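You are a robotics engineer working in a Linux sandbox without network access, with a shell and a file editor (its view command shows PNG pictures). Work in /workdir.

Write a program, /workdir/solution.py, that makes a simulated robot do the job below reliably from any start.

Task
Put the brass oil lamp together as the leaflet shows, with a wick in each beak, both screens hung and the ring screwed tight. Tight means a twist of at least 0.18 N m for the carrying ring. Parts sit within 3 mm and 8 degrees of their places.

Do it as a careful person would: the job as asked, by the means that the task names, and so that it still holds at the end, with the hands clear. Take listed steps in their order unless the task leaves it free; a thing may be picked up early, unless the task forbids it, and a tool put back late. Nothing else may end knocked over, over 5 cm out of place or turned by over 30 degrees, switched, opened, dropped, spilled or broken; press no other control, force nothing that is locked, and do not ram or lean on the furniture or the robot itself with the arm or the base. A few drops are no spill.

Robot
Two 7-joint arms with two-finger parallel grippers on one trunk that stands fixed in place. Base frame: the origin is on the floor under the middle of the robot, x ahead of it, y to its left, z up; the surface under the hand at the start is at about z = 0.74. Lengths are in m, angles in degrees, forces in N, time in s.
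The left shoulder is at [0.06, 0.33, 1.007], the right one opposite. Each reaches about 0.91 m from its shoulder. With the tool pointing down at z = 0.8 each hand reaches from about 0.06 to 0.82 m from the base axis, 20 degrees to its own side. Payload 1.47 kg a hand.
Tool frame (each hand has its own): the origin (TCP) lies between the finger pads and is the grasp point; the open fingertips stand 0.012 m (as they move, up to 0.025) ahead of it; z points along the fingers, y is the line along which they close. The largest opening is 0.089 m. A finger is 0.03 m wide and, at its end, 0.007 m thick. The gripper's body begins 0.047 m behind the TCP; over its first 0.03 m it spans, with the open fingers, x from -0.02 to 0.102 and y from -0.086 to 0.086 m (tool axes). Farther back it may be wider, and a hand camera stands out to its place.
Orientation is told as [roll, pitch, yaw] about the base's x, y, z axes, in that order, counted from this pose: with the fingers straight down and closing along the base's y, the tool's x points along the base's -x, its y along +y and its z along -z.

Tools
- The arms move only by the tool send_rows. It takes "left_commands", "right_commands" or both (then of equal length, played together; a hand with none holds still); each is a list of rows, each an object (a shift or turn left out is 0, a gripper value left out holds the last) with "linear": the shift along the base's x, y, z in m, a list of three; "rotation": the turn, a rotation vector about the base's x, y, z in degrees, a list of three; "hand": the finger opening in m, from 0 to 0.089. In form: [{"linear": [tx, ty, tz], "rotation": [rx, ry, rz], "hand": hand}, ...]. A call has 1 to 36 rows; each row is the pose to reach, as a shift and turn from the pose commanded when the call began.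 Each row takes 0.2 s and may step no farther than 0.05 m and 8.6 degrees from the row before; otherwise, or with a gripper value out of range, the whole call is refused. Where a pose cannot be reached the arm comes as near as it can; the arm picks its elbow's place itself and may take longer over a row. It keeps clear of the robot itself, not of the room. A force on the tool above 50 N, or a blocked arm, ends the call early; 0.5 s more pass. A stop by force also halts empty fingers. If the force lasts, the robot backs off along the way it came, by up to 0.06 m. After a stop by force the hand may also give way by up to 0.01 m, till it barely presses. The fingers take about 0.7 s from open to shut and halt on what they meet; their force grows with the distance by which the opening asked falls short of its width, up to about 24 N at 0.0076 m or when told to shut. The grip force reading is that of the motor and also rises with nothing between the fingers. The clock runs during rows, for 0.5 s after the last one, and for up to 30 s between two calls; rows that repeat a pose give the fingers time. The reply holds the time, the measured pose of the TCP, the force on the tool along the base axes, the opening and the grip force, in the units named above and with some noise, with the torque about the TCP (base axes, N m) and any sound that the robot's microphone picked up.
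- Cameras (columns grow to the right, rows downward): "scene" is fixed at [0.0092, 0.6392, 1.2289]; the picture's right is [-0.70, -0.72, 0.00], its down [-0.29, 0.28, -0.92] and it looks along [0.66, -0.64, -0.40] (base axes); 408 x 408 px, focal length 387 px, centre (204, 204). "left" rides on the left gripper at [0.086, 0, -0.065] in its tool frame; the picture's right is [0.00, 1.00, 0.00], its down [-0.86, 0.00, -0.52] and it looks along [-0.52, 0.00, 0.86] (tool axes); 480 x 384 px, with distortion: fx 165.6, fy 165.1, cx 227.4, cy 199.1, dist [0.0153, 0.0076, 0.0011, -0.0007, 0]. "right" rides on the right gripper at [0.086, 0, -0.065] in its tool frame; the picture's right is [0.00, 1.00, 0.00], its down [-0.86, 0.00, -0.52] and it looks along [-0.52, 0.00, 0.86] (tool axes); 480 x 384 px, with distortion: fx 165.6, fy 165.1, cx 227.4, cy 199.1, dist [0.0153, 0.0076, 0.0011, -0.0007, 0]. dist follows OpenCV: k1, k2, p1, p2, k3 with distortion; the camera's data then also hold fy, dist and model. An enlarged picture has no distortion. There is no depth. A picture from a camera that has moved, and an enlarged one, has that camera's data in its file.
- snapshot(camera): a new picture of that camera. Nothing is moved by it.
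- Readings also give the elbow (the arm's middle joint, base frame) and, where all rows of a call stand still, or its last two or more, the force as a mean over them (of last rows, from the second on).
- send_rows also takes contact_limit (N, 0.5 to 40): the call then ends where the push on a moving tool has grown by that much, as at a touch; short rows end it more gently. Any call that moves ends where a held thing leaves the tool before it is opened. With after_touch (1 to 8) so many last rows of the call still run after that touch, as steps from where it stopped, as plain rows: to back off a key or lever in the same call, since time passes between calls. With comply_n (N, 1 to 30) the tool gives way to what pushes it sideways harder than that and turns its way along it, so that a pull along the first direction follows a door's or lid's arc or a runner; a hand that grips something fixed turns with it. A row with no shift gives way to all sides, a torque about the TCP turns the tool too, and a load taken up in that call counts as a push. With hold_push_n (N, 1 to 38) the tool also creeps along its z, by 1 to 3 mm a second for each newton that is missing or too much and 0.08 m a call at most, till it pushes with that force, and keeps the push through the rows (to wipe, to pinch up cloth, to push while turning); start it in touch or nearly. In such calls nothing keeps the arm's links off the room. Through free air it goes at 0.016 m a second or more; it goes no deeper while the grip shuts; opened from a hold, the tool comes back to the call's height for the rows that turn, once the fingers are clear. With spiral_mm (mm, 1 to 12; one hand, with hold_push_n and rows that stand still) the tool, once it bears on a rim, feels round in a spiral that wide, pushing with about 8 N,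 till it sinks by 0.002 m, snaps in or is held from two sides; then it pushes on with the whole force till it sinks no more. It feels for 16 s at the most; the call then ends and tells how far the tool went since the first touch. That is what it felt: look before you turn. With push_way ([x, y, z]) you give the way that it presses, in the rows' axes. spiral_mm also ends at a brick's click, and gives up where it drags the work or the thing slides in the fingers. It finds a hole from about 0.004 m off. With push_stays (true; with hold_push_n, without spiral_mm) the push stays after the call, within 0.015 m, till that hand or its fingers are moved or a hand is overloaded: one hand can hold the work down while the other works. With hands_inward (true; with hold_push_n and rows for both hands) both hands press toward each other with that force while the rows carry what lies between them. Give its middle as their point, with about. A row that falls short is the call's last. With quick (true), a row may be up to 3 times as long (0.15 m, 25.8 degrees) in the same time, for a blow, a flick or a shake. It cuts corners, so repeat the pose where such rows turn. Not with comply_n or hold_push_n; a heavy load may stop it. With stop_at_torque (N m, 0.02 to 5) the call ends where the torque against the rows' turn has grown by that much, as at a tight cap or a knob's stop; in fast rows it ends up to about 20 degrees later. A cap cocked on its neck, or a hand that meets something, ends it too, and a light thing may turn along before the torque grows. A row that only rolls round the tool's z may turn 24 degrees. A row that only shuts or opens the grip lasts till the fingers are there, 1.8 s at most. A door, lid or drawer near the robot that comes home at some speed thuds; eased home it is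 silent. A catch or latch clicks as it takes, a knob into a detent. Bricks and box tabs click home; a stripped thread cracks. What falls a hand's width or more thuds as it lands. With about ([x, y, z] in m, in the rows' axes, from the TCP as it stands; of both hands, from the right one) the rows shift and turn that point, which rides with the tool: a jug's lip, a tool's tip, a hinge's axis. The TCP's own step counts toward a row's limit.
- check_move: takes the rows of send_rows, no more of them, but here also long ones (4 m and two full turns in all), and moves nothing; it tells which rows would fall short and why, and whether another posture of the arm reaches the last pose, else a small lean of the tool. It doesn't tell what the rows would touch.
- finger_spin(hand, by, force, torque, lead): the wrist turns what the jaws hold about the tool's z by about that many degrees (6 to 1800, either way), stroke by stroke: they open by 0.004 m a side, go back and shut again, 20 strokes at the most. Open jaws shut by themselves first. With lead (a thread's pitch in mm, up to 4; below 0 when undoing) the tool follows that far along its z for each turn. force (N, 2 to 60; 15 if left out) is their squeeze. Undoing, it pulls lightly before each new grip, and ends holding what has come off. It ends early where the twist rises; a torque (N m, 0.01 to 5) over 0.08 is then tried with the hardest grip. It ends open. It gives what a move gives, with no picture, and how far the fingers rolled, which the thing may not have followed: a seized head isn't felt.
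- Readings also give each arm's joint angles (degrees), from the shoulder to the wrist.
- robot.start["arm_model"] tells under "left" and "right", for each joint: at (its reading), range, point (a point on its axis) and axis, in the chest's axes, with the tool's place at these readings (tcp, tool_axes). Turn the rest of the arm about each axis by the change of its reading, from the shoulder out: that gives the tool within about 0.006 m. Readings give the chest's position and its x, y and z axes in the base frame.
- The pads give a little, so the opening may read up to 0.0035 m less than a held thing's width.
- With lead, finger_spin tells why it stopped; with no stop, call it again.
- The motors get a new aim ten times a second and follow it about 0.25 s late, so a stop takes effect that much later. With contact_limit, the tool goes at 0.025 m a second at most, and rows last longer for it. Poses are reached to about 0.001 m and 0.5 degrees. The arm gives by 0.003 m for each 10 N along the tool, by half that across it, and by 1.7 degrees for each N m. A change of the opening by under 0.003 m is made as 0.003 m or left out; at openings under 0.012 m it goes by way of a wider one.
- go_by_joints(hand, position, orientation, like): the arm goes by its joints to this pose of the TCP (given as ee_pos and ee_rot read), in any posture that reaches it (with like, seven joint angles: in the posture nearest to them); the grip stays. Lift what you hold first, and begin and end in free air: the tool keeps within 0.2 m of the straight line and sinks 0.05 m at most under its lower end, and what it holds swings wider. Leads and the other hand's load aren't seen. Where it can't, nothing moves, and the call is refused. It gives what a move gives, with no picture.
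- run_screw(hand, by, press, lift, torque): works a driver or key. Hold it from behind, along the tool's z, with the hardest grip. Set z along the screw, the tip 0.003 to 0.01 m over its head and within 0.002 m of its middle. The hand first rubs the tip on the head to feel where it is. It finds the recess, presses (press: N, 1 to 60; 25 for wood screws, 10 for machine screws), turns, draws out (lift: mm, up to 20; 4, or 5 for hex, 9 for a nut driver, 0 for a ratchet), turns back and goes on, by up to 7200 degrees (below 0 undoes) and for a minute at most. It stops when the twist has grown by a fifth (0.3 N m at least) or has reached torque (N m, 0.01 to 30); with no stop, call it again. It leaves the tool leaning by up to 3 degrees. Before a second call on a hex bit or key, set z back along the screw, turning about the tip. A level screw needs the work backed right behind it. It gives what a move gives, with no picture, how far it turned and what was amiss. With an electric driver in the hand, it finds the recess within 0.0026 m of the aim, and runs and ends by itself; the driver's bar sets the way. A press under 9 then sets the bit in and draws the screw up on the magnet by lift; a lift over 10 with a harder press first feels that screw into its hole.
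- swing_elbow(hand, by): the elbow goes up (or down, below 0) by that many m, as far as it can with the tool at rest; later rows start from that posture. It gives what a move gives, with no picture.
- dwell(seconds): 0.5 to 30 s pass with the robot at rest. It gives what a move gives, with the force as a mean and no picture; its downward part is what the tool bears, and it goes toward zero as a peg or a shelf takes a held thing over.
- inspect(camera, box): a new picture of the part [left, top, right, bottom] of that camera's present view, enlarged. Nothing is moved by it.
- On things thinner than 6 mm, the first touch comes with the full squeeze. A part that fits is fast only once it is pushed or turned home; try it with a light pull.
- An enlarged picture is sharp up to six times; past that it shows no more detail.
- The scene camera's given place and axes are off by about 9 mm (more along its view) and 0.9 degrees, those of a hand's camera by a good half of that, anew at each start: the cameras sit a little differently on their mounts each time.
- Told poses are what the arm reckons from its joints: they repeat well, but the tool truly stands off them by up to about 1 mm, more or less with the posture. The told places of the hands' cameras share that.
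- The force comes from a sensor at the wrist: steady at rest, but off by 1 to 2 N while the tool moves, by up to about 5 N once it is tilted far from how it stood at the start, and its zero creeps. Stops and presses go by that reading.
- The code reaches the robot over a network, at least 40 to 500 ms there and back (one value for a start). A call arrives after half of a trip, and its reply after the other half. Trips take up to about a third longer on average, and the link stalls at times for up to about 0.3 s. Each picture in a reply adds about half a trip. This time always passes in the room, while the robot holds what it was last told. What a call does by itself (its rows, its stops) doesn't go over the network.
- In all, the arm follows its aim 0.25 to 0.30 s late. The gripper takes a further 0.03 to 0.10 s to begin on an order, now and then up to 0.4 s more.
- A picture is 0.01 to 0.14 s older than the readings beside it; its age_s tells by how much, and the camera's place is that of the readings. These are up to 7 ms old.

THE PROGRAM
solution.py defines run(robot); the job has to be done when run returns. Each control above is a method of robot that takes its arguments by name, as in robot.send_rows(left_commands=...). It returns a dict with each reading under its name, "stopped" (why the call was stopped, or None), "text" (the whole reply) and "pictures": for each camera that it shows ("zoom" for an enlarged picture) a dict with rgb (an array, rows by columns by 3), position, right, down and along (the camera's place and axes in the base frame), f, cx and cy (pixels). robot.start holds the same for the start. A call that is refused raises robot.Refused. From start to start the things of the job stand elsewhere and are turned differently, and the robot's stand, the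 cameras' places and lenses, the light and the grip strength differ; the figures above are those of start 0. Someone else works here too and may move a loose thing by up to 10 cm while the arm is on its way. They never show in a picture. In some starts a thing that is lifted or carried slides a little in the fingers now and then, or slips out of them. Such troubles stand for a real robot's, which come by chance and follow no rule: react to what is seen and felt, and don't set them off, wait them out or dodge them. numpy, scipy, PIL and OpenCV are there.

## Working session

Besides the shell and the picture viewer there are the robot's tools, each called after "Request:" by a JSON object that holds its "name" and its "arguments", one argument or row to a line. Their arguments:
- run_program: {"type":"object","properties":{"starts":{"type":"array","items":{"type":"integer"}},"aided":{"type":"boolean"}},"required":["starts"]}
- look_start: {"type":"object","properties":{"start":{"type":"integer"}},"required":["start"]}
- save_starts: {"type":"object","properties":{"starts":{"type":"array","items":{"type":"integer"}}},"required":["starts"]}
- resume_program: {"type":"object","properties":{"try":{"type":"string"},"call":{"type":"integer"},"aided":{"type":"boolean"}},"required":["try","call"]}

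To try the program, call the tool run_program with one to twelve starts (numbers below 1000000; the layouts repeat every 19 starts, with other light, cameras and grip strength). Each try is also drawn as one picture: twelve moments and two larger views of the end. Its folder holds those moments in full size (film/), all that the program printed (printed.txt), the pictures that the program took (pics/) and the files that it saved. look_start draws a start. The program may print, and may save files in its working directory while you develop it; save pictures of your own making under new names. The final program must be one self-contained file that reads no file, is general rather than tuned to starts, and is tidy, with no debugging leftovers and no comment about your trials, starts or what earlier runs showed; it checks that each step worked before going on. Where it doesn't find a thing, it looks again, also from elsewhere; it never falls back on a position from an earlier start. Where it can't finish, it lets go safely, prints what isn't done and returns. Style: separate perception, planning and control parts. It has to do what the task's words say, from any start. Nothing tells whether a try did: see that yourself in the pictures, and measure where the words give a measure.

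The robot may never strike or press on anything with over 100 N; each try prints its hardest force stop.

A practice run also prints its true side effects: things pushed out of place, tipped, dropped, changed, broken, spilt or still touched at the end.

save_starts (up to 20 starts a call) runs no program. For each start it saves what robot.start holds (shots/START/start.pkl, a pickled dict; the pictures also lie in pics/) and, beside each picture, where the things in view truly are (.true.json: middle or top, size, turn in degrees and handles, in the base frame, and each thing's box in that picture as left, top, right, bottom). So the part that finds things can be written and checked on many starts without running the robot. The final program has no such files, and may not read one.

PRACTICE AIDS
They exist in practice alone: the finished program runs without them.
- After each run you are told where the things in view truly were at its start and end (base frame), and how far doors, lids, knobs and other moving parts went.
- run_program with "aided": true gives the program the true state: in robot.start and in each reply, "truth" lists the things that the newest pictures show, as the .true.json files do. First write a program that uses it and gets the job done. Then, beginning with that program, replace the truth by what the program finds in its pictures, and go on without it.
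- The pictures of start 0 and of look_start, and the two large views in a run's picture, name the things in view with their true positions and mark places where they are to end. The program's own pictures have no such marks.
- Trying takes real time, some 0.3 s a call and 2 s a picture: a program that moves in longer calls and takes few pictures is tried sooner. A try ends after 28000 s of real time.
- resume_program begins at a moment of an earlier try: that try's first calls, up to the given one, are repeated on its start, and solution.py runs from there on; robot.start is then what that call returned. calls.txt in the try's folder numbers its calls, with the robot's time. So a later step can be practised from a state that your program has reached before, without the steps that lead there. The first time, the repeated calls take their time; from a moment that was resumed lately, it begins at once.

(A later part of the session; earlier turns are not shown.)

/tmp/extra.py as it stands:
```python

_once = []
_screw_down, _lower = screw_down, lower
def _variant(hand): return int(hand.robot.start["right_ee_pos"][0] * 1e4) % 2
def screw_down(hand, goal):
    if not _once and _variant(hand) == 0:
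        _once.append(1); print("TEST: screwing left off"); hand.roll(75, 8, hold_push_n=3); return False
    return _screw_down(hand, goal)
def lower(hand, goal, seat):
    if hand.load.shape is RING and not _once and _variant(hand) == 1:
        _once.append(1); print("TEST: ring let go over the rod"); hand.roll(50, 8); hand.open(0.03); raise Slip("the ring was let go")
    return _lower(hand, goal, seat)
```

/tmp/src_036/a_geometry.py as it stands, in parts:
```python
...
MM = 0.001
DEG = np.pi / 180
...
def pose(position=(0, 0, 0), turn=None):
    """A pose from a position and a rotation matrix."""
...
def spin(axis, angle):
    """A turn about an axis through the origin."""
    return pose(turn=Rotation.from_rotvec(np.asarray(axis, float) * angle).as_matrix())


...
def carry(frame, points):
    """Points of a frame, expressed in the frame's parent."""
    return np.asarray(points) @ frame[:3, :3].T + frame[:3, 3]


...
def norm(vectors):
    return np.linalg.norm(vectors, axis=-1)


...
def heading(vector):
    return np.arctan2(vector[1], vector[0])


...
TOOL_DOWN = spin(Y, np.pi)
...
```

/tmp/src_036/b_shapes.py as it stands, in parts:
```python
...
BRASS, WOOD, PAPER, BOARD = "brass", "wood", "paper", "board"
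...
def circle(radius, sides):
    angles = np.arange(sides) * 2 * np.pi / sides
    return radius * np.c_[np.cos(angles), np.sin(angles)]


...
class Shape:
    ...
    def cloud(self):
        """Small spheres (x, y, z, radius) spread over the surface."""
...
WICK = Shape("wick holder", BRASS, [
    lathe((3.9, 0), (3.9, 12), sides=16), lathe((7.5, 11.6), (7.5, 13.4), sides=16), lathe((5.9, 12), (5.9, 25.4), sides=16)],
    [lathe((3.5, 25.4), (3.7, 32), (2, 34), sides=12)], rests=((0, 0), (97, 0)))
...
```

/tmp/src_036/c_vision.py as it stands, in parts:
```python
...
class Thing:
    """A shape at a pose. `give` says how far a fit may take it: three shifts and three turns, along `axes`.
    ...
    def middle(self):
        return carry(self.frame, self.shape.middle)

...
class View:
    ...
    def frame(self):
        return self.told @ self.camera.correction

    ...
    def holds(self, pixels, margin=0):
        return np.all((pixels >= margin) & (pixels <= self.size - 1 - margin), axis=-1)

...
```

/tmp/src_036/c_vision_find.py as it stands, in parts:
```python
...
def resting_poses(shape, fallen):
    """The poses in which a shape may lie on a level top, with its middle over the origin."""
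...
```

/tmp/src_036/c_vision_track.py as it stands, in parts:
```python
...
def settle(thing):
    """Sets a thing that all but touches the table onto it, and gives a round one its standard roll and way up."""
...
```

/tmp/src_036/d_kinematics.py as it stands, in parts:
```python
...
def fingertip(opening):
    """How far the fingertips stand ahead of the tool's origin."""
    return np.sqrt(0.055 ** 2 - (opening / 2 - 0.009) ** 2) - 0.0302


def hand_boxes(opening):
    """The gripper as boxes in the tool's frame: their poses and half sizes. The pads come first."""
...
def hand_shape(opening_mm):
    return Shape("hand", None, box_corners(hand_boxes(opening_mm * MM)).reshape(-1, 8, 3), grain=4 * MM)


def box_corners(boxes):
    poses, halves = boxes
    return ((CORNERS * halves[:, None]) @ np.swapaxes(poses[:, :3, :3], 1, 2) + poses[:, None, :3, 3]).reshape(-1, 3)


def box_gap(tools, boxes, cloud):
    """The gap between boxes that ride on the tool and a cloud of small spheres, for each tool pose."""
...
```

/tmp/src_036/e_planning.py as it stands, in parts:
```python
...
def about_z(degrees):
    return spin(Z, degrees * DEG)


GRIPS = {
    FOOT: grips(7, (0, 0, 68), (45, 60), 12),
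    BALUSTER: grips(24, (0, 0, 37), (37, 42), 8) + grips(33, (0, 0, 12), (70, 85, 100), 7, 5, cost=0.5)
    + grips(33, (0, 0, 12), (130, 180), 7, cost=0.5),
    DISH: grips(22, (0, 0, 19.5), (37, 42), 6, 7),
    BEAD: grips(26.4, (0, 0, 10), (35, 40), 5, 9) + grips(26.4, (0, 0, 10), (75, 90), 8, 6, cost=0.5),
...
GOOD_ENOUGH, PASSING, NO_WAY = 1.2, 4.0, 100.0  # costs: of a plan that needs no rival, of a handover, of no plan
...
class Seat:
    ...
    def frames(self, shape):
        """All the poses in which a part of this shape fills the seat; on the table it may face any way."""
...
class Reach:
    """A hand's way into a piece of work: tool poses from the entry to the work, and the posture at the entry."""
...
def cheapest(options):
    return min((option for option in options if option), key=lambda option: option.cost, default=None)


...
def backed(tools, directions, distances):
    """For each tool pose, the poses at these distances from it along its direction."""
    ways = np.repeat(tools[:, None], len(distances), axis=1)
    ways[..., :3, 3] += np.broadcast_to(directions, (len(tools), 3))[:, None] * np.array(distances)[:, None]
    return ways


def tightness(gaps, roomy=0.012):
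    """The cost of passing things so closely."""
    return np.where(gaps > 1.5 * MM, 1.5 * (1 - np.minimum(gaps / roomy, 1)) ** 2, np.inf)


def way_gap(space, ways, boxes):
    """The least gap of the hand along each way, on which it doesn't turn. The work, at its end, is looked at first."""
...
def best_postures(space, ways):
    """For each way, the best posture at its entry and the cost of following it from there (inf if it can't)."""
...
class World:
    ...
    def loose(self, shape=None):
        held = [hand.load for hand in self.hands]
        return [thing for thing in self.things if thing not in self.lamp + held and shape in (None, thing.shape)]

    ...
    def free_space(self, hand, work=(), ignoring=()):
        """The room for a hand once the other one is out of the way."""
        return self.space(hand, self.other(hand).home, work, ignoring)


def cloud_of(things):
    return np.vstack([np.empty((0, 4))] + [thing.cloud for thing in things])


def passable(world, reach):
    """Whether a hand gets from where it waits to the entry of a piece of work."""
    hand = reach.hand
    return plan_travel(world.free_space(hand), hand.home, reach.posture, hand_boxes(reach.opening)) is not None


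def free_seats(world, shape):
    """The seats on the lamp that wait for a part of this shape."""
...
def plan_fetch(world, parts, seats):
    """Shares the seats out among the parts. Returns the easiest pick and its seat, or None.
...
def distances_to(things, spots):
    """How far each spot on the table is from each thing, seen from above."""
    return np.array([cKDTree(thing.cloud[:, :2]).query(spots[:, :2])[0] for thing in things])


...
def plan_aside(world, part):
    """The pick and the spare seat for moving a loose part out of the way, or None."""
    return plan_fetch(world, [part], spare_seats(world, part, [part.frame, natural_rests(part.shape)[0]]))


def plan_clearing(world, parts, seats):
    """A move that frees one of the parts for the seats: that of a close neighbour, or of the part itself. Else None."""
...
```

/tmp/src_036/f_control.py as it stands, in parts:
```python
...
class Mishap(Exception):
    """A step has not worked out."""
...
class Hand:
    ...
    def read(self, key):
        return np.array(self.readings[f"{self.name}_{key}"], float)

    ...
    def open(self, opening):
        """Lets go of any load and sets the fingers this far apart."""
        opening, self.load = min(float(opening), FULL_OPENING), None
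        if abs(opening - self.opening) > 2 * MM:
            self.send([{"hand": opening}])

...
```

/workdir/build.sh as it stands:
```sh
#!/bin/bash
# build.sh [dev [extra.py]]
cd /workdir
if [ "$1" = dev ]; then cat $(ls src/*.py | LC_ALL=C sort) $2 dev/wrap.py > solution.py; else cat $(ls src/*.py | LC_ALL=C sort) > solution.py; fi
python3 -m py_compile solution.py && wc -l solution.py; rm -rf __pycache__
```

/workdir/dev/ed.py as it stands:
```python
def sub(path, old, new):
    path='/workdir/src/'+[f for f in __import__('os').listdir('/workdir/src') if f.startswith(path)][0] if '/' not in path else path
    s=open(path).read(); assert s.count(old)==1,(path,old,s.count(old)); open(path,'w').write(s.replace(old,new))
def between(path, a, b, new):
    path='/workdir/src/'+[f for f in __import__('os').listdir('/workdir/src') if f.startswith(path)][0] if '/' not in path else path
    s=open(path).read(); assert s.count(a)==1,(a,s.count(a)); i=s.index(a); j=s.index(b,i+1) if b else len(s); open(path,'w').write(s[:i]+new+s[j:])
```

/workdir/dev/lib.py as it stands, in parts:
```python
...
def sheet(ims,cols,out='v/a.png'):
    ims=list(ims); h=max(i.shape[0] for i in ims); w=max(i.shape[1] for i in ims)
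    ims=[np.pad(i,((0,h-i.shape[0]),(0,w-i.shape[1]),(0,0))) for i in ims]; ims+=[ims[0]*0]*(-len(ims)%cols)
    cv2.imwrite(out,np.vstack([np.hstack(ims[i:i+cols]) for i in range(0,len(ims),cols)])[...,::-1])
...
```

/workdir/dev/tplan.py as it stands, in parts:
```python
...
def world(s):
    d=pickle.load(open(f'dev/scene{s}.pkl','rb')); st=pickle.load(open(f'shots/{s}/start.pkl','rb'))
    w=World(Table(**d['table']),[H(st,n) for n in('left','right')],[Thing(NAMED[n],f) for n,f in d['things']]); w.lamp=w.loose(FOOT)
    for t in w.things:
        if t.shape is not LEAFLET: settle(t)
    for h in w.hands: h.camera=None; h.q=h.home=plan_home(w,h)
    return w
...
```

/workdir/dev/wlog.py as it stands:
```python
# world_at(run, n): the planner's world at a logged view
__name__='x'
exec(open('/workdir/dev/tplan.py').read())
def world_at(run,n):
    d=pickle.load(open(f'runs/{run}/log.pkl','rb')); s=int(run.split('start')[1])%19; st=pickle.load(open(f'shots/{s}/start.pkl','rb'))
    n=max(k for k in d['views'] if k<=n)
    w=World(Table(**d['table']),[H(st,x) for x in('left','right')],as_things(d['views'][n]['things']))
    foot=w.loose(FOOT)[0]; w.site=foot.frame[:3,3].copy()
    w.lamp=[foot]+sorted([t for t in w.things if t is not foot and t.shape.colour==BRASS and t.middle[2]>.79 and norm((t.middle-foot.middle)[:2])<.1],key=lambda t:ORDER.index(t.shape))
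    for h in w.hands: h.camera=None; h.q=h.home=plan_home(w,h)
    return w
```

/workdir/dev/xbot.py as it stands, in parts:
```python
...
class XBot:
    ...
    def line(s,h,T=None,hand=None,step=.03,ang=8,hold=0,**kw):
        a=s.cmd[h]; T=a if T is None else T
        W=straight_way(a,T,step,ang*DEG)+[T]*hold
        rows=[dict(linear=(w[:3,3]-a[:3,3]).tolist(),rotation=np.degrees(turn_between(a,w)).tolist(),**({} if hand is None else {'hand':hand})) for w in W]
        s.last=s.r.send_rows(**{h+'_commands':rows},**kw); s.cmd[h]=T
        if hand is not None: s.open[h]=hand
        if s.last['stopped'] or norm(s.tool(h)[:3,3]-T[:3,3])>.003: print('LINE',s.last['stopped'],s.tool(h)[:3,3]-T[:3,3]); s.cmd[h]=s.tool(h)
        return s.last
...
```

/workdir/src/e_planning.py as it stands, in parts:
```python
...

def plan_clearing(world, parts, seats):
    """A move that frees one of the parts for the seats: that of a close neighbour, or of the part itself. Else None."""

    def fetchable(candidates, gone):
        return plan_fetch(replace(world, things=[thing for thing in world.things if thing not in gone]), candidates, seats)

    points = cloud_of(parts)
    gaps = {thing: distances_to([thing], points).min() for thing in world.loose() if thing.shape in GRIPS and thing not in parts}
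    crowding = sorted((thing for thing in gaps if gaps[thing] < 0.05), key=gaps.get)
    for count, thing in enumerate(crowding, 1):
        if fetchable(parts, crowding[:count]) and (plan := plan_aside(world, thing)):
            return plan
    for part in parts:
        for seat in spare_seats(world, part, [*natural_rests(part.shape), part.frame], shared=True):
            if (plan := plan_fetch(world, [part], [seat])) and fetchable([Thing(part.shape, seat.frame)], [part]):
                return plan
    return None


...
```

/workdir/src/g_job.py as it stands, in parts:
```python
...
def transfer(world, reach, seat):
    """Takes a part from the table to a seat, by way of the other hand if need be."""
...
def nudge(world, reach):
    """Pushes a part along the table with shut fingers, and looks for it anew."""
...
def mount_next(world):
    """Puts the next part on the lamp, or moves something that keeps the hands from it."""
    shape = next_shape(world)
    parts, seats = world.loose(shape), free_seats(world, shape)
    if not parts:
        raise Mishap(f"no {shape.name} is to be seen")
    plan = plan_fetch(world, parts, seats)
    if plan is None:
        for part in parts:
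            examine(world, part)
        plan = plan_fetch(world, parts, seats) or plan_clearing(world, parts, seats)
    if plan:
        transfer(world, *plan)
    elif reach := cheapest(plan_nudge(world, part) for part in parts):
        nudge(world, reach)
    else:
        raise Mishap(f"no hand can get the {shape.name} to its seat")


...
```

View /workdir/v/a.png

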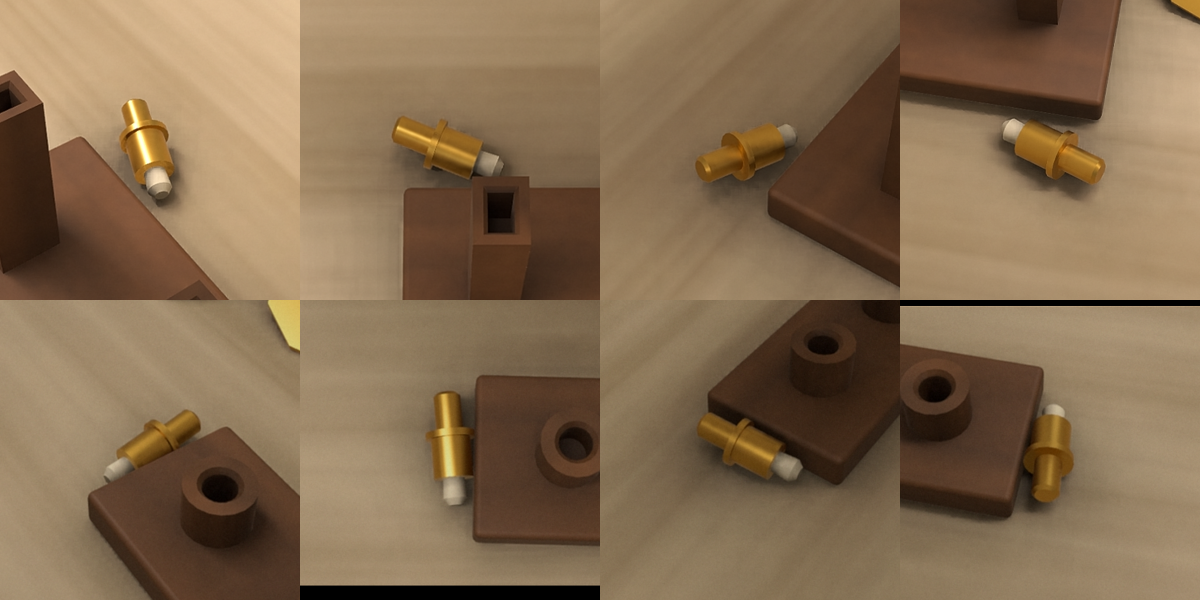

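```bash
cd /workdir; export OMP_NUM_THREADS=1 OPENBLAS_NUM_THREADS=1; cat > /tmp/p.py <<'E'
exec(open('/workdir/dev/ed.py').read())
between('e_','def plan_nudge(','def plan_shift','''def push_ways(world, part, length):
    """The ways in which a part can slide this far along the table, among them those along its nearest neighbour, and their costs."""
    things, points = [thing for thing in world.things if thing is not part], part.cloud[:, :3]
    obstacles = cloud_of(things)[:, :3]
    tree = cKDTree(obstacles[obstacles[:, 2] > points[:, 2].min() + 2 * MM])
    neighbour = things[np.argmin(distances_to(things, points).min(axis=1))]
    for way in carry(spin(Z, heading(neighbour.frame[:2, 0])), np.c_[circle(1, 12), np.zeros(12)]):
        end = part.middle + length * way
        touching = [np.mean(tree.query(points + share * length * way, distance_upper_bound=2.5 * MM)[0] < np.inf)
                    for share in (0, 0.12, 0.3, 0.6, 1)]
        if max(touching) < 1.3 * touching[0] + 0.015 and world.table.holds(end, part.shape.radius + 0.02):
            room = distances_to(things, points + length * way).min()
            crowding = 30 * max(0.05 - room, 0) + 30 * max(0.2 - norm((end - world.site)[:2]), 0)
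            yield way, crowding + PASSING * world.attempts[tuple(way.round(1))]


def plan_nudge(world, part, length=0.045):
    """How shut fingers can push a part into more room, or None. The push is short, in case a stand goes along."""
    table, boxes, points = world.table, hand_boxes(0.0), part.cloud[:, :3]
    top = points[:, 2].max() - table.top
    heights = [1.5 * MM] + [height for height in (12 * MM, min(top - 7 * MM, 0.03)) if 11 * MM < height < top - 6 * MM]
    turns = np.array([about_z(yaw) @ spin(Y, lean * DEG) @ TOOL_DOWN @ about_z(roll) @ pose(-fingertip(0.0) * Z)
                      for yaw in range(0, 360, 30) for lean in (0, 25, 45) for roll in range(0, 360 if lean else 1, 90)])
    turns[:, 2, 3] -= (turns[:, 2, :3] @ box_corners(boxes).T).min(axis=1) + turns[:, 2, 3]
    steps = [(0, 0.085), (0, 0.03), (0, 0), (0.03, 0), (length + 0.01, 0), (length, 0.085)]
    ways, costs = [], []
    for way, cost in push_ways(world, part, length):
        start = pose((part.middle + way * (np.min((points - part.middle) @ way) - 0.021)) * (1, 1, 0)) @ spin(Z, heading(way))
        for height, aside in itertools.product(heights, (0, -5 * MM, 5 * MM, -11 * MM, 11 * MM)):
            broad = turns[abs(turns[:, 1, :2]) @ (0.016, 0.007) > abs(aside) + 1.5 * MM]
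            ways.append(np.stack([start @ pose((along, aside, table.top + height + up)) @ broad for along, up in steps], axis=1))
            costs.append(cost + 40 * height + 60 * abs(aside) + 2 * (1 + broad[:, 2, 2]) + 0.7 * (1 - abs(broad[:, 0, 1])))
    if not ways:
        return None
    ways, costs = np.concatenate(ways), np.concatenate(costs)
    for batch in np.array_split(np.argsort(costs), len(costs) // 400 + 1):
        options, paths = [], ways[batch]
        for hand in world.hands:
            space = world.free_space(hand, ignoring=[part])
            totals = costs[batch] + tightness(np.minimum(way_gap(space, paths, boxes), 3 * box_gap(paths[:, 2], boxes, part.cloud)))
            usable = np.argsort(totals)[:min(np.isfinite(totals).sum(), 60)]
            options.append(cheapest(Reach(totals[k] + strain, hand, part, None, 0.0, paths[k], posture)
                                    for k, posture, strain in zip(usable, *best_postures(space, paths[usable])) if np.isfinite(strain)))
        if best := cheapest(option for option in options if option and passable(world, option)):
            return best
    return None


''')
E
python3 /tmp/p.py
cat > /tmp/a.py <<'E'
exec(open('/workdir/dev/wlog.py').read())
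for run,n in(('036_start103',10**6),('036_start106',10**6),('036_start106',375),('036_start106',420)):
    w=world_at(run,n); part=w.loose(WICK)[0]; t0=time.time(); print(run,part.middle*1000,part.frame[:3,2]); print([(np.degrees(heading(a)).round(),round(c,1)) for a,c in push_ways(w,part,.045)])
    r=plan_nudge(w,part); print(r and (r.hand.name,r.cost,r.way[2,:3,3]*1000,r.way[4,:3,3]*1000,r.way[2,:3,2],r.way[2,:3,1]),time.time()-t0)
E
python3 /tmp/a.py; sed -n 512,600p runs/036_start106/log.txt | grep -v "zoom\|joints" | cut -c1-200
```

```text
036_start103 [ 736.3  -243.33  746.98] [-0.33 -0.94 -0.13]
[(np.float64(90.0), np.float64(1.0)), (np.float64(-90.0), np.float64(1.3)), (np.float64(-60.0), np.float64(0.7)), (np.float64(-30.0), np.float64(0.2)), (np.float64(-0.0), 0.0), (np.float64(30.0), np.float64(0.2)), (np.float64(60.0), np.float64(0.6))]
('right', np.float64(2.3276774451516777), array([ 741.11, -280.98,  765.56]), array([ 741.39, -225.98,  765.56]), array([-0.,  0., -1.]), array([-0.01, -1.  ,  0.  ])) 4.55126166343689
036_start106 [ 428.67 -251.99  746.98] [-0.99 -0.09 -0.13]
[(np.float64(89.0), np.float64(0.3)), (np.float64(119.0), np.float64(0.3)), (np.float64(149.0), np.float64(0.8)), (np.float64(179.0), np.float64(1.3)), (np.float64(-1.0), np.float64(1.3)), (np.float64(29.0), np.float64(1.0)), (np.float64(59.0), np.float64(0.7))]
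('right', np.float64(3.217907912120891), array([ 471.59, -252.35,  769.83]), array([ 424.61, -223.75,  769.83]), array([-0.37, -0.6 , -0.71]), array([-0.85,  0.52,  0.  ])) 4.442519187927246
036_start106 [ 401.92 -460.07  757.  ] [0. 0. 1.]
[(np.float64(-90.0), 0.0), (np.float64(-60.0), np.float64(0.1)), (np.float64(-30.0), np.float64(0.6)), (np.float64(0.0), np.float64(1.3))]
('right', np.float64(1.3368260192397963), array([ 382.66, -444.33,  780.57]), array([ 410.17, -491.96,  780.57]), array([ 0.21,  0.37, -0.91]), array([-0.87,  0.5 , -0.  ])) 1.106961727142334
036_start106 [ 402.2  -244.18  747.03] [-0.68 -0.73 -0.12]
[(np.float64(90.0), np.float64(0.2)), (np.float64(120.0), np.float64(0.2)), (np.float64(30.0), np.float64(0.9)), (np.float64(60.0), np.float64(0.4))]
('left', np.float64(2.2240882198065686), array([ 370.09, -269.47,  770.07]), array([ 397.58, -221.83,  770.07]), array([ 0.37, -0.21, -0.91]), array([-0.5 , -0.87,  0.  ])) 1.172562599182129
REST#98 wick holder n4 [ 402.2 -244.2  747.1] t97 m0.93 [([0.402, -0.243, 0.747], 97)]
   rivals [(False, np.float64(0.93), 97), (True, np.float64(0.93), 96)]
PLAN_CLEARING 
NUDGE <right grip [] cost 2.0 at [ 408.5 -223.5  854.8] z[-0.  -0.7 -0.7]> 
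  405 t767 r rows n=1 P[ 447.  -237.4  895.9] F[ 0.4  0.3 -0.1] T[-5.  7.  1.] g0.0 
  407 t774 r rows n=27 contact_limit=4 P[ 369.9 -246.   770.3] F[ 0.5 -0.9  0.8] T[18.  8. -5.] g0.0 
  408 t779 r rows n=19 contact_limit=8 P[ 416.9 -218.4  769.6] F[ 0.5 -0.5  0.8] T[14.  6. -5.] g0.0 
  409 t781 r rows n=6 P[ 407.9 -223.3  854.1] F[ 0.6 -0.6  0.1] T[ 7.  7. -6.] g0.0 
TAKE_STOCK 
  411 t786 r rows n=1 P[ 309.9 -379.7 1110.4] F[ 0.2  0.3 -0.2] T[-4.  3.  1.] g89.0 
REST#107 wick holder n4 [ 413.  -246.1  747. ] t97 m0.92 [([0.413, -0.245, 0.747], 97)]
   rivals [(False, np.float64(0.92), 97), (True, np.float64(0.92), 97)]
STOCK missing [] holder[ 413.  -246.1  747. ]t97
MOUNT_NEXT wick holder
REST#108 wick holder n4 [ 413.1 -246.1  746.7] t97 m0.82 [([0.413, -0.245, 0.747], 97)]
   rivals [(False, np.float64(0.82), 97), (True, np.float64(0.81), 97)]
PLAN_CLEARING 
NUDGE <right grip [] cost 2.2 at [ 420.5 -229.1  854.8] z[-0.  -0.7 -0.7]> 
  459 t879 r rows n=1 P[ 457.7 -238.9  895.3] F[ 0.1 -0.3 -0.5] T[3. 3. 0.] g0.0 
  461 t887 r rows n=26 contact_limit=4 P[ 375.5 -229.1  770.3] F[ 0.9 -0.5  0.6] T[11. 11. -9.] g0.0 
  462 t891 r rows n=19 contact_limit=8 P[ 430.2 -229.   769.8] F[ 0.8 -0.3  0.9] T[ 7. 10. -8.] g0.0 
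  463 t893 r rows n=6 P[ 420.8 -229.6  854.8] F[ 0.7 -0.9 -0.2] T[ 7.  8. -7.] g0.0 
TAKE_STOCK 
  465 t898 r rows n=1 P[ 310.5 -380.1 1109.7] F[ 0.5  0.2 -0.5] T[-2.  7.  4.] g89.0 
```

```bash
cd /workdir; export OMP_NUM_THREADS=1 OPENBLAS_NUM_THREADS=1; cat > /tmp/p.py <<'E'
exec(open('/workdir/dev/ed.py').read())
between('e_','def plan_nudge(','    if not ways:','''@cache
def pushers(band_mm):
    """Poses of shut fingers that push along x with their lowest band, from the origin, and half the width of that band."""
    points, tools, halves = hand_shape(0).cloud[:, :3], [], []
    for yaw, lean in itertools.product(range(0, 360, 30), (0, 25, 45)):
        for roll in range(0, 360 if lean else 1, 90):
            tool = about_z(yaw) @ spin(Y, lean * DEG) @ TOOL_DOWN @ about_z(roll)
            tips = carry(tool, points)
            tips = tips[tips[:, 2] < tips[:, 2].min() + band_mm * MM]
            low, high = tips.min(axis=0), tips.max(axis=0)
            tools.append(pose(-np.array([high[0], (low[1] + high[1]) / 2, low[2]])) @ tool)
            halves.append((high[1] - low[1]) / 2)
    return np.array(tools), np.array(halves)


def plan_nudge(world, part, length=0.045):
    """How shut fingers can push a part into more room, or None. The push is short, in case a stand goes along."""
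    table, boxes, points = world.table, hand_boxes(0.0), part.cloud[:, :3]
    top = points[:, 2].max() - table.top
    heights = [2 * MM] + [height for height in (12 * MM, min(top - 7 * MM, 0.03)) if 11 * MM < height < top - 6 * MM]
    steps = [(0, 0.085), (0, 0.03), (0, 0), (0.03, 0), (length + 0.006, 0), (length - 0.004, 0.085)]
    ways, costs = [], []
    for way, cost in push_ways(world, part, length):
        start = pose((part.middle + way * (np.min((points - part.middle) @ way) - 0.006)) * (1, 1, 0)) @ spin(Z, heading(way))
        for height, side in itertools.product(heights, (0, -1, 1)):
            tools, halves = pushers(max(round((part.middle[2] - table.top - height) / MM), 4))
            tools = backed(tools, Y * side * (halves[:, None] - 3 * MM), [1])[:, 0]
            ways.append(np.stack([start @ pose((along, 0, table.top + height + up)) @ tools for along, up in steps], axis=1))
            costs.append(cost + 40 * height + 0.5 * abs(side) + 2 * (1 + tools[:, 2, 2]) + 70 * np.maximum(0.016 - halves, 0))
''')
E
python3 /tmp/p.py; python3 /tmp/a.py
cat > dev/tloose.py <<'E'
# random fallen wicks near the wood: is there any plan?
exec(open('/workdir/dev/wlog.py').read())
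rng=np.random.default_rng(int(sys.argv[1])); runs=sorted(glob.glob('runs/034_start*')); out=Counter()
for k in range(int(sys.argv[2])):
    run=runs[rng.integers(len(runs))][5:]; L=open(f'runs/{run}/log.txt').read().split('\n')
    i=[j for j,l in enumerate(L) if l.startswith('MOUNT_NEXT wick')][-1]; n=int(next(l for l in L[i:] if re.match(r'  \d+ t',l)).split()[0])
    w=world_at(run,n); wicks=w.loose(WICK)
    if not wicks: continue
    for x in wicks[1:]: w.things.remove(x)
    part=wicks[0]; others=[t for t in w.things if t is not part]; tree=cKDTree(cloud_of(others)[:,:3]); frames=[f for f in resting_poses(WICK,False) if f[2,2]<.9]
    wood=[t for t in others if t.shape.colour==WOOD]
    while True:
        host=wood[int(rng.random()<.35)]; f=pose((*(host.middle[:2]+rng.uniform(-.12,.12,2)),.74))@about_z(rng.uniform(0,15))@frames[rng.integers(len(frames))]
        t=Thing(WICK,f); g=tree.query(t.cloud[:,:3])[0].min()
        if 1.5*MM<g<8*MM and w.table.holds(t.middle,.03) and distances_to([host],t.cloud).min()<.01: break
    part.frame=f; settle(part); t0=time.time(); seats=free_seats(w,WICK)
    kind='fetch' if plan_fetch(w,[part],seats) else 'clear' if plan_clearing(w,[part],seats) else 'nudge' if plan_nudge(w,part) else 'NONE'
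    out[kind]+=1; print(k,run,n,kind,part.middle*1000,round(time.time()-t0),flush=True)
    if kind=='NONE': pickle.dump((run,n,part.frame),open(f'/tmp/none_{sys.argv[1]}_{k}.pkl','wb'))
print(out)
E
(timeout 500 python3 dev/tloose.py 1 25 > /tmp/l1.txt 2>&1 & timeout 500 python3 dev/tloose.py 2 25 > /tmp/l2.txt 2>&1; wait); grep -h "NONE\|Counter\|Error" /tmp/l1.txt /tmp/l2.txt; cat /tmp/l1.txt /tmp/l2.txt | awk '{print $4}' | sort | uniq -c
```

```text
036_start103 [ 736.3  -243.33  746.98] [-0.33 -0.94 -0.13]
[(np.float64(90.0), np.float64(1.0)), (np.float64(-90.0), np.float64(1.3)), (np.float64(-60.0), np.float64(0.7)), (np.float64(-30.0), np.float64(0.2)), (np.float64(-0.0), 0.0), (np.float64(30.0), np.float64(0.2)), (np.float64(60.0), np.float64(0.6))]
('right', np.float64(2.3793253253129376), array([ 732.34, -207.42,  766.06]), array([ 757.62, -251.72,  766.06]), array([-0.,  0., -1.]), array([-0.01, -1.  ,  0.  ])) 2.7241129875183105
036_start106 [ 428.67 -251.99  746.98] [-0.99 -0.09 -0.13]
[(np.float64(89.0), np.float64(0.3)), (np.float64(119.0), np.float64(0.3)), (np.float64(149.0), np.float64(0.8)), (np.float64(179.0), np.float64(1.3)), (np.float64(-1.0), np.float64(1.3)), (np.float64(29.0), np.float64(1.0)), (np.float64(59.0), np.float64(0.7))]
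('right', np.float64(1.0794131419549489), array([ 382.94, -273.64,  770.33]), array([ 384.12, -222.65,  770.33]), array([-0.6 ,  0.37, -0.71]), array([-0.52, -0.85, -0.  ])) 1.0390934944152832
036_start106 [ 401.92 -460.07  757.  ] [0. 0. 1.]
[(np.float64(-90.0), 0.0), (np.float64(-60.0), np.float64(0.1)), (np.float64(-30.0), np.float64(0.6)), (np.float64(0.0), np.float64(1.3))]
('right', np.float64(1.33015323487659), array([ 343.83, -431.61,  770.33]), array([ 343.84, -482.61,  770.33]), array([-0.71, -0.  , -0.71]), array([ 0., -1., -0.])) 1.0825648307800293
036_start106 [ 402.2  -244.18  747.03] [-0.68 -0.73 -0.12]
[(np.float64(90.0), np.float64(0.2)), (np.float64(120.0), np.float64(0.2)), (np.float64(30.0), np.float64(0.9)), (np.float64(60.0), np.float64(0.4))]
('right', np.float64(0.8756903308947805), array([ 373.69, -294.23,  770.33]), array([ 348.19, -250.06,  770.33]), array([-0.61, -0.35, -0.71]), array([ 0.5 , -0.87, -0.  ])) 1.1011743545532227
6 034_start82 219 NONE [ 328.28 -345.31  747.01] 0
Counter({'nudge': 12, 'fetch': 12, 'NONE': 1})
4 034_start86 267 NONE [ 350.39 -194.27  747.01] 4
17 034_start82 219 NONE [ 334.17 -470.92  747.01] 0
23 034_start91 233 NONE [ 364.77 -334.09  747.01] 1
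Counter({'nudge': 15, 'fetch': 7, 'NONE': 3})
      1 12,
      1 7,
      4 NONE
     19 fetch
     27 nudge
```

```bash
cd /workdir; export OMP_NUM_THREADS=1 OPENBLAS_NUM_THREADS=1; cat > /tmp/p.py <<'E'
exec(open('/workdir/dev/ed.py').read())
between('e_','@cache\ndef pushers(','def plan_nudge','''@cache
def pushers(band_mm):
    """Poses of shut fingers that push along x with their lowest band, from the origin, and half the width of that band."""
    points, tools, halves = hand_shape(0).cloud[:, :3], [], []
    for yaw, lean in itertools.product(range(0, 360, 30), (0, 25, 45)):
        for roll in range(0, 360 if lean else 1, 90):
            tool = about_z(yaw) @ spin(Y, lean * DEG) @ TOOL_DOWN @ about_z(roll)
            tips, body = carry(tool, points[points[:, 2] > -0.03]), carry(tool, points[points[:, 2] < -0.045])
            tips = tips[tips[:, 2] < tips[:, 2].min() + band_mm * MM]
            low, high = tips.min(axis=0), tips.max(axis=0)
            if body[:, 2].min() > low[2] + 0.015:
                tools.append(pose(-np.array([high[0], (low[1] + high[1]) / 2, low[2]])) @ tool)
                halves.append((high[1] - low[1]) / 2)
    return np.array(tools), np.array(halves)


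''')
sub('e_','''        if max(touching) < 1.3 * touching[0] + 0.015 and world.table.holds(end, part.shape.radius + 0.02):
            room = distances_to(things, points + length * way).min()
            crowding = 30 * max(0.05 - room, 0) + 30 * max(0.2 - norm((end - world.site)[:2]), 0)
''','''        if max(touching) < 1.3 * touching[0] + 0.015 and world.table.holds(end, part.shape.radius):
            room = distances_to(things, points + length * way).min()
            crowding = 30 * max(0.05 - room, 0) + 30 * max(0.2 - norm((end - world.site)[:2]), 0)
            crowding += sum(PASSING / 2 for edge in (0.01, 0.025, 0.04) if not world.table.holds(end, part.shape.radius + edge))
''')
E
python3 /tmp/p.py; python3 /tmp/a.py | grep -v "^\[(np"
(timeout 500 python3 dev/tloose.py 1 45 > /tmp/l1.txt 2>&1 & timeout 500 python3 dev/tloose.py 2 45 > /tmp/l2.txt 2>&1; wait); grep -h "NONE\|Counter\|Error" /tmp/l1.txt /tmp/l2.txt; cat /tmp/l1.txt /tmp/l2.txt | awk '{print $4}' | sort | uniq -c
```

```text
036_start103 [ 736.3  -243.33  746.98] [-0.33 -0.94 -0.13]
('right', np.float64(2.3793253253129376), array([ 732.34, -207.42,  766.06]), array([ 757.62, -251.72,  766.06]), array([-0.,  0., -1.]), array([-0.01, -1.  ,  0.  ])) 1.9731853008270264
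036_start106 [ 428.67 -251.99  746.98] [-0.99 -0.09 -0.13]
('left', np.float64(2.7042449924152008), array([ 398.9 , -238.3 ,  766.06]), array([ 449.89, -239.48,  766.06]), array([ 0.,  0., -1.]), array([-1.  ,  0.02,  0.  ])) 2.8702166080474854
036_start106 [ 401.92 -460.07  757.  ] [0. 0. 1.]
('right', np.float64(1.880371515484425), array([ 394.52, -438.68,  776.76]), array([ 420.03, -482.84,  776.76]), array([-0.37,  0.21, -0.91]), array([ 0.78, -0.45, -0.42])) 1.0347375869750977
036_start106 [ 402.2  -244.18  747.03] [-0.68 -0.73 -0.12]
('left', np.float64(1.9531824963751991), array([ 363.41, -250.58,  766.06]), array([ 407.57, -225.07,  766.06]), array([-0.,  0., -1.]), array([-0.5 , -0.87,  0.  ])) 2.2584428787231445
Counter({'nudge': 23, 'fetch': 20, 'clear': 2})
4 034_start86 267 NONE [ 350.39 -194.27  747.01] 3
23 034_start91 233 NONE [ 364.77 -334.09  747.01] 1
28 034_start82 219 NONE [ 406.23 -334.45  747.01] 4
37 034_start85 195 NONE [ 622.04 -210.54  747.01] 7
Counter({'nudge': 27, 'fetch': 13, 'NONE': 4, 'clear': 1})
      1 13,
      1 20,
      4 NONE
      3 clear
     33 fetch
     50 nudge
```

```bash
cd /workdir; export OMP_NUM_THREADS=1 OPENBLAS_NUM_THREADS=1; cat > /tmp/a.py <<'E'
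exec(open('/workdir/dev/wlog.py').read())
ims=[]
for k in (4,23,28,37):
    run,n,f=pickle.load(open(f'/tmp/none_2_{k}.pkl','rb')); w=world_at(run,n); wicks=w.loose(WICK)
    for x in wicks[1:]: w.things.remove(x)
    part=wicks[0]; part.frame=f; im=np.full((400,400,3),255,np.uint8)
    px=lambda p:np.round(200+(p[...,:2]-part.middle[:2])*1600*(1,-1)).astype(int)
    for t in w.things:
        for q,z in zip(px(t.cloud),t.cloud[:,2]): cv2.circle(im,tuple(map(int,q)),1,(255,0,0) if t is part else (int(min((z-.74)*3000,255)),90,200) if t.shape.colour==WOOD else (200,160,0),-1)
    x=px(np.array([w.table.front,0]))[0]; cv2.line(im,(x,0),(x,399),(0,0,0),2); ims.append(im)
    print([(float(np.degrees(heading(a)).round()),float(round(c,1))) for a,c in push_ways(w,part,.045)])
sheet(ims,4)
E
python3 /tmp/a.py
```

```text
[(-60.0, 1.1), (30.0, 1.6), (60.0, 1.7)]
[]
[(-90.0, 1.4), (-60.0, 0.8), (-30.0, 0.4), (0.0, 0.9)]
[(173.0, 2.0), (23.0, 0.9), (53.0, 0.5), (83.0, 0.4), (113.0, 0.9), (143.0, 1.6)]
```

View /workdir/v/a.png

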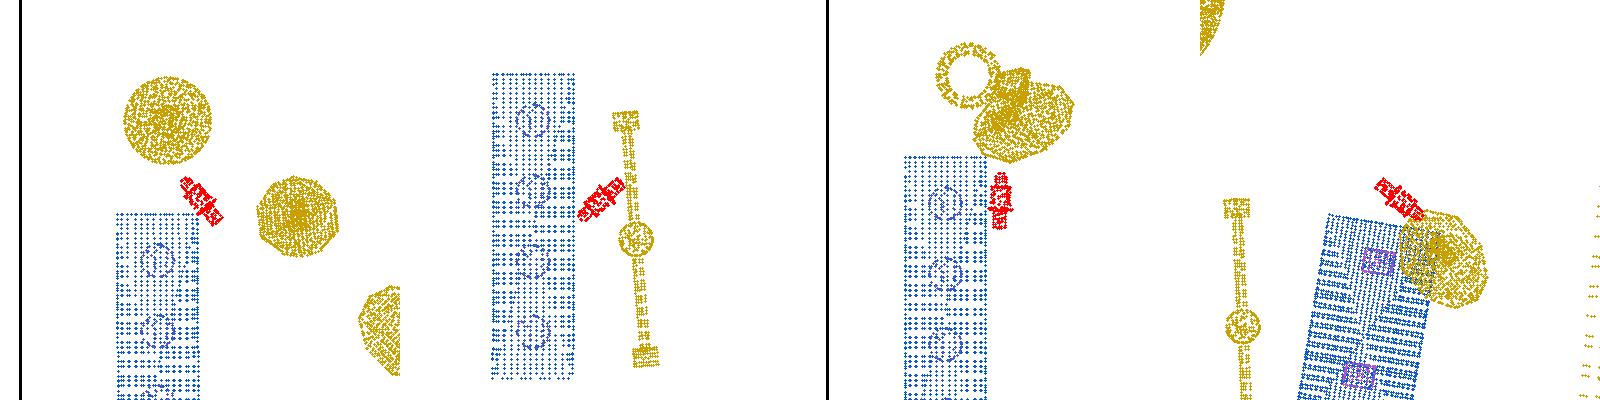

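```bash
cd /workdir; export OMP_NUM_THREADS=1 OPENBLAS_NUM_THREADS=1; cat > /tmp/p.py <<'E'
exec(open('/workdir/dev/ed.py').read())
sub('e_','''def plan_clearing(world, parts, seats):''','''def neighbours(world, parts):
    """The loose parts that lie close to these, the closest first."""
    points = cloud_of(parts)
    gaps = {thing: distances_to([thing], points).min() for thing in world.loose() if thing.shape in GRIPS and thing not in parts}
    return sorted((thing for thing in gaps if gaps[thing] < 0.05), key=gaps.get)


def plan_clearing(world, parts, seats):''')
sub('e_','''    points = cloud_of(parts)
    gaps = {thing: distances_to([thing], points).min() for thing in world.loose() if thing.shape in GRIPS and thing not in parts}
    crowding = sorted((thing for thing in gaps if gaps[thing] < 0.05), key=gaps.get)
    for count''','''    crowding = neighbours(world, parts)
    for count''')
sub('g_','''    if plan:
        transfer(world, *plan)
    elif reach := cheapest(plan_nudge(world, part) for part in parts):
        nudge(world, reach)
    else:
        raise Mishap(f"no hand can get the {shape.name} to its seat")
''','''    if plan is None and (reach := cheapest(plan_nudge(world, part) for part in parts)):
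        return nudge(world, reach)
    for thing in neighbours(world, parts):
        plan = plan or plan_aside(world, thing)
    if plan is None:
        raise Mishap(f"no hand can get the {shape.name} to its seat")
    transfer(world, *plan)
''')
E
python3 /tmp/p.py; cat dev/slips.py; python3 dev/slips.py 30 | tail -50
cat > /tmp/b.py <<'E'
import glob,re,pickle,numpy as np
vec=lambda s:np.array([float(x) for x in s.split()])
tot=off=0; H=[]; n=0
for f in sorted(glob.glob('runs/03[3-5]*/log.txt')):
    tb=pickle.load(open(f[:-3]+'pkl','rb'))['table']; L=open(f).read().split('\n'); on=False; prev=None; o=0
    for l in L:
        if l.startswith(('PUT_ON','PUT_DOWN','PASS_OVER')): on=True; hand=None
        elif l.startswith(('LOCATE','MISHAP','PICK','CONFIRM')): on=False
        m=re.match(r'  \d+ t\d+ (\w) (\w+) .*P\[(.*?)\]',l)
        if m:
            p=vec(m.group(3))
            if on and m.group(2)=='joints' and hand in(None,m.group(1)) and prev is not None:
                hand=m.group(1); path=np.linspace(prev,p,20); d=np.linalg.norm(p-prev); tot+=d; x=d*np.mean(path[:,0]<tb['front']*1000+30); off+=x; o+=x; H+=[(path[:,2].mean(),d)]
            prev=p
    n+=1
    if o>100: print(f,round(tb['front'],2),round(o))
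H=np.array(H); print(n,tot/n,off/n,np.average(H[:,0],weights=H[:,1]))
E
python3 /tmp/b.py
```

```text
import glob,re,sys
for f in sorted(glob.glob('/workdir/runs/0[2-9]*/log.txt')):
    if int(f.split('/')[-2][:3])<int(sys.argv[1]): continue
    L=open(f).read().split('\n')
    for i,l in enumerate(L):
        if l.startswith('MISHAP in mount_next') and 'slipped' in l or l.startswith('MISHAP in make_room') and 'slipped' in l:
            calls=[m for m in L[:i] if re.match(r'  \d+ t\d+ . (rows|joints)',m)]
            j=max(k for k,m in enumerate(L[:i]) if m.startswith('PICK'))
            seq=[m for m in L[j:i] if re.match(r'  \d+ t\d+ . (rows|joints)|PUT|PASS',m)]
            k=max(q for q,m in enumerate(seq) if 'contact_limit=4 ' in m)
            out=[(m.split()[0][:4] if not m.startswith(' ') else m.split()[1]+m.split()[3][0]) for m in seq[k+1:]]
            print(f.split('/')[-2],l.split('the ')[1][:-16],' '.join(out),re.search(r'P\[.*?\]',calls[-1]).group())
031_start73 screen t518r t520r P[707.  -90.6 826.2]
033_start70 foot t221r t229r t237r t242r t242r P[431.8 160.2 816.9]
033_start76 oil font t436r t439r PUT_ t441j t444r t444j P[ 488.     0.1 1021.5]
033_start81 baluster t129r t133r t133r P[394.4  24.2 861.9]
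033_start81 screen t791r t795r t795r P[ 460.3 -296.7  821.5]
033_start81 screen t888r t892r t892r P[ 461.8 -287.3  842.7]
034_start86 drip dish t221r t225r t225r P[573.1 166.8 853.6]
034_start86 carrying ring t982r t986r t986r P[ 626.5 -192.4  814.7]
036_start100 drip dish t152r t155r PUT_ t157j t158r P[462.  108.8 991.6]
036_start100 screen t628r t630r t632r P[ 461.3 -298.2  821.6]
036_start100 screen t716r t717r t718r P[ 458.7 -292.   807.6]
036_start101 bead t248r t251r t252r P[439.2   5.3 844.4]
036_start101 cover t1808r t1811r PUT_ t1812j t1813r P[571.   53.5 938.6]
036_start101 screen t2019r t2022r PUT_ t2023j t2024r P[ 442.4 -308.   867.4]
036_start101 screen t2121r t2123r t2124r P[ 451.4 -238.3  838.5]
036_start102 wick holder t357r t360r PUT_ t361j t362r P[ 448.5 -178.1  912.3]
036_start103 drip dish t190r t192r PUT_ t194j t196r P[ 594.1   48.8 1009.7]
036_start103 wick holder t460r t463r PUT_ t464j t465r P[587.7 -26.  943.6]
036_start103 wick holder t591r t593r t594r P[ 747.4 -215.2  858.9]
036_start104 drip dish t131r t133r t134r P[745.1 -98.5 842.3]
036_start104 drip dish t208r t211r PUT_ t216j t217r P[ 494.9  -52.4 1034. ]
036_start105 wick holder t375r t378r PUT_ t379j t380r P[339.4 -43.1 883.6]
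036_start105 wick holder t488r t490r PUT_ t492j t493r P[411.   -2.8 947.4]
036_start105 wick holder t642r t644r PUT_ t647j t648r P[371.2 -23.8 885.1]
036_start105 screen t992r t994r t995r P[ 324.6 -130.5  828.5]
036_start106 drip dish t168r t171r t172r P[690.6 310.3 847. ]
036_start106 bead t310r t313r t314r P[495.9 191.9 848.8]
036_start106 wick holder t483r t485r t486r P[ 420.2 -223.9  816.9]
036_start106 wick holder t601r t602r t603r P[ 357.9 -483.1  806.8]
036_start95 drip dish t234r t237r t238r P[668.1  95.2 843.6]
036_start95 bead t427r t430r PUT_ t432j t434r P[ 614.2 -108.7  875.2]
036_start95 oil font t583r t586r PUT_ t588j t589r P[520.4 139.4 953.9]
036_start95 wick holder t810r t813r PUT_ t815j t817r P[ 660.7 -113.8  957.2]
036_start95 carrying ring t1260r t1262r t1265r t1267j t1269j t1271j t1273r PUT_ t1275j t1277j t1282r t1285r t1288r t1290r t1291r t1294r P[ 475.9   11.2 1066.2]
036_start96 wick holder t389r t392r PUT_ t393j t394r P[ 357.1 -234.8  903.1]
036_start96 cover t591r t593r PUT_ t595j t596r P[640.7  97.1 915.4]
036_start96 cover t666r t667r t668r P[642.2  96.8 812. ]
036_start96 cover t737r t739r t740r P[642.5 106.5 864.1]
036_start97 drip dish t89r t92r PUT_ t94j t96r P[526.6 110.3 857.8]
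036_start97 baluster t229r t231r t232r P[422.9 129.9 854.6]
036_start97 baluster t317r t320r t321r P[422.2 130.  848.9]
036_start97 baluster t412r t415r PUT_ t417j t418r P[442.3 118.4 930.8]
036_start98 cover t516r t520r t520r P[807.6 121.6 851.8]
036_start98 cover t591r t594r t594r P[823.1 152.6 840.5]
036_start98 screen t760r t763r t764r P[ 492.1 -232.6  843.8]
036_start98 screen t875r t878r PUT_ t881j t882r P[ 336.8 -107.3 1038.7]
036_start99 wick holder t80r t82r PUT_ t84j t85r P[534.6 190.6 856.8]
036_start99 bead t350r t353r t354r P[702.3 314.  845.3]
036_start99 wick holder t581r t582r t583r P[415.8 275.6 794.2]
036_start99 wick holder t660r t662r t664r P[427.7 269.2 848.9]
runs/033_start77/log.txt 0.29 108
runs/033_start78/log.txt 0.34 262
runs/033_start79/log.txt 0.34 447
runs/033_start83/log.txt 0.35 393
runs/033_start84/log.txt 0.39 567
runs/033_start92/log.txt 0.34 540
runs/033_start94/log.txt 0.34 433
runs/034_start70/log.txt 0.34 641
runs/034_start74/log.txt 0.35 771
runs/034_start76/log.txt 0.39 892
runs/034_start80/log.txt 0.35 1072
runs/034_start82/log.txt 0.3 104
runs/034_start85/log.txt 0.28 418
runs/034_start87/log.txt 0.34 666
runs/034_start90/log.txt 0.39 1484
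runs/034_start93/log.txt 0.35 1044
runs/035_start112/log.txt 0.34 922
runs/035_start113/log.txt 0.34 442
runs/035_start131/log.txt 0.34 940
runs/035_start132/log.txt 0.34 436
runs/035_start150/log.txt 0.34 1308
runs/035_start151/log.txt 0.35 459
30 6492.751389116659 483.3406977778953 969.4459313216237
```

```bash
cd /workdir; ./build.sh dev; rm -rf /tmp/src_039; cp -r src /tmp/src_039; du -sh runs; df -h /workdir | tail -1
```

```text
2686 solution.py
9.4G	runs
/dev/vda        252G   11G   71G  14% /
```

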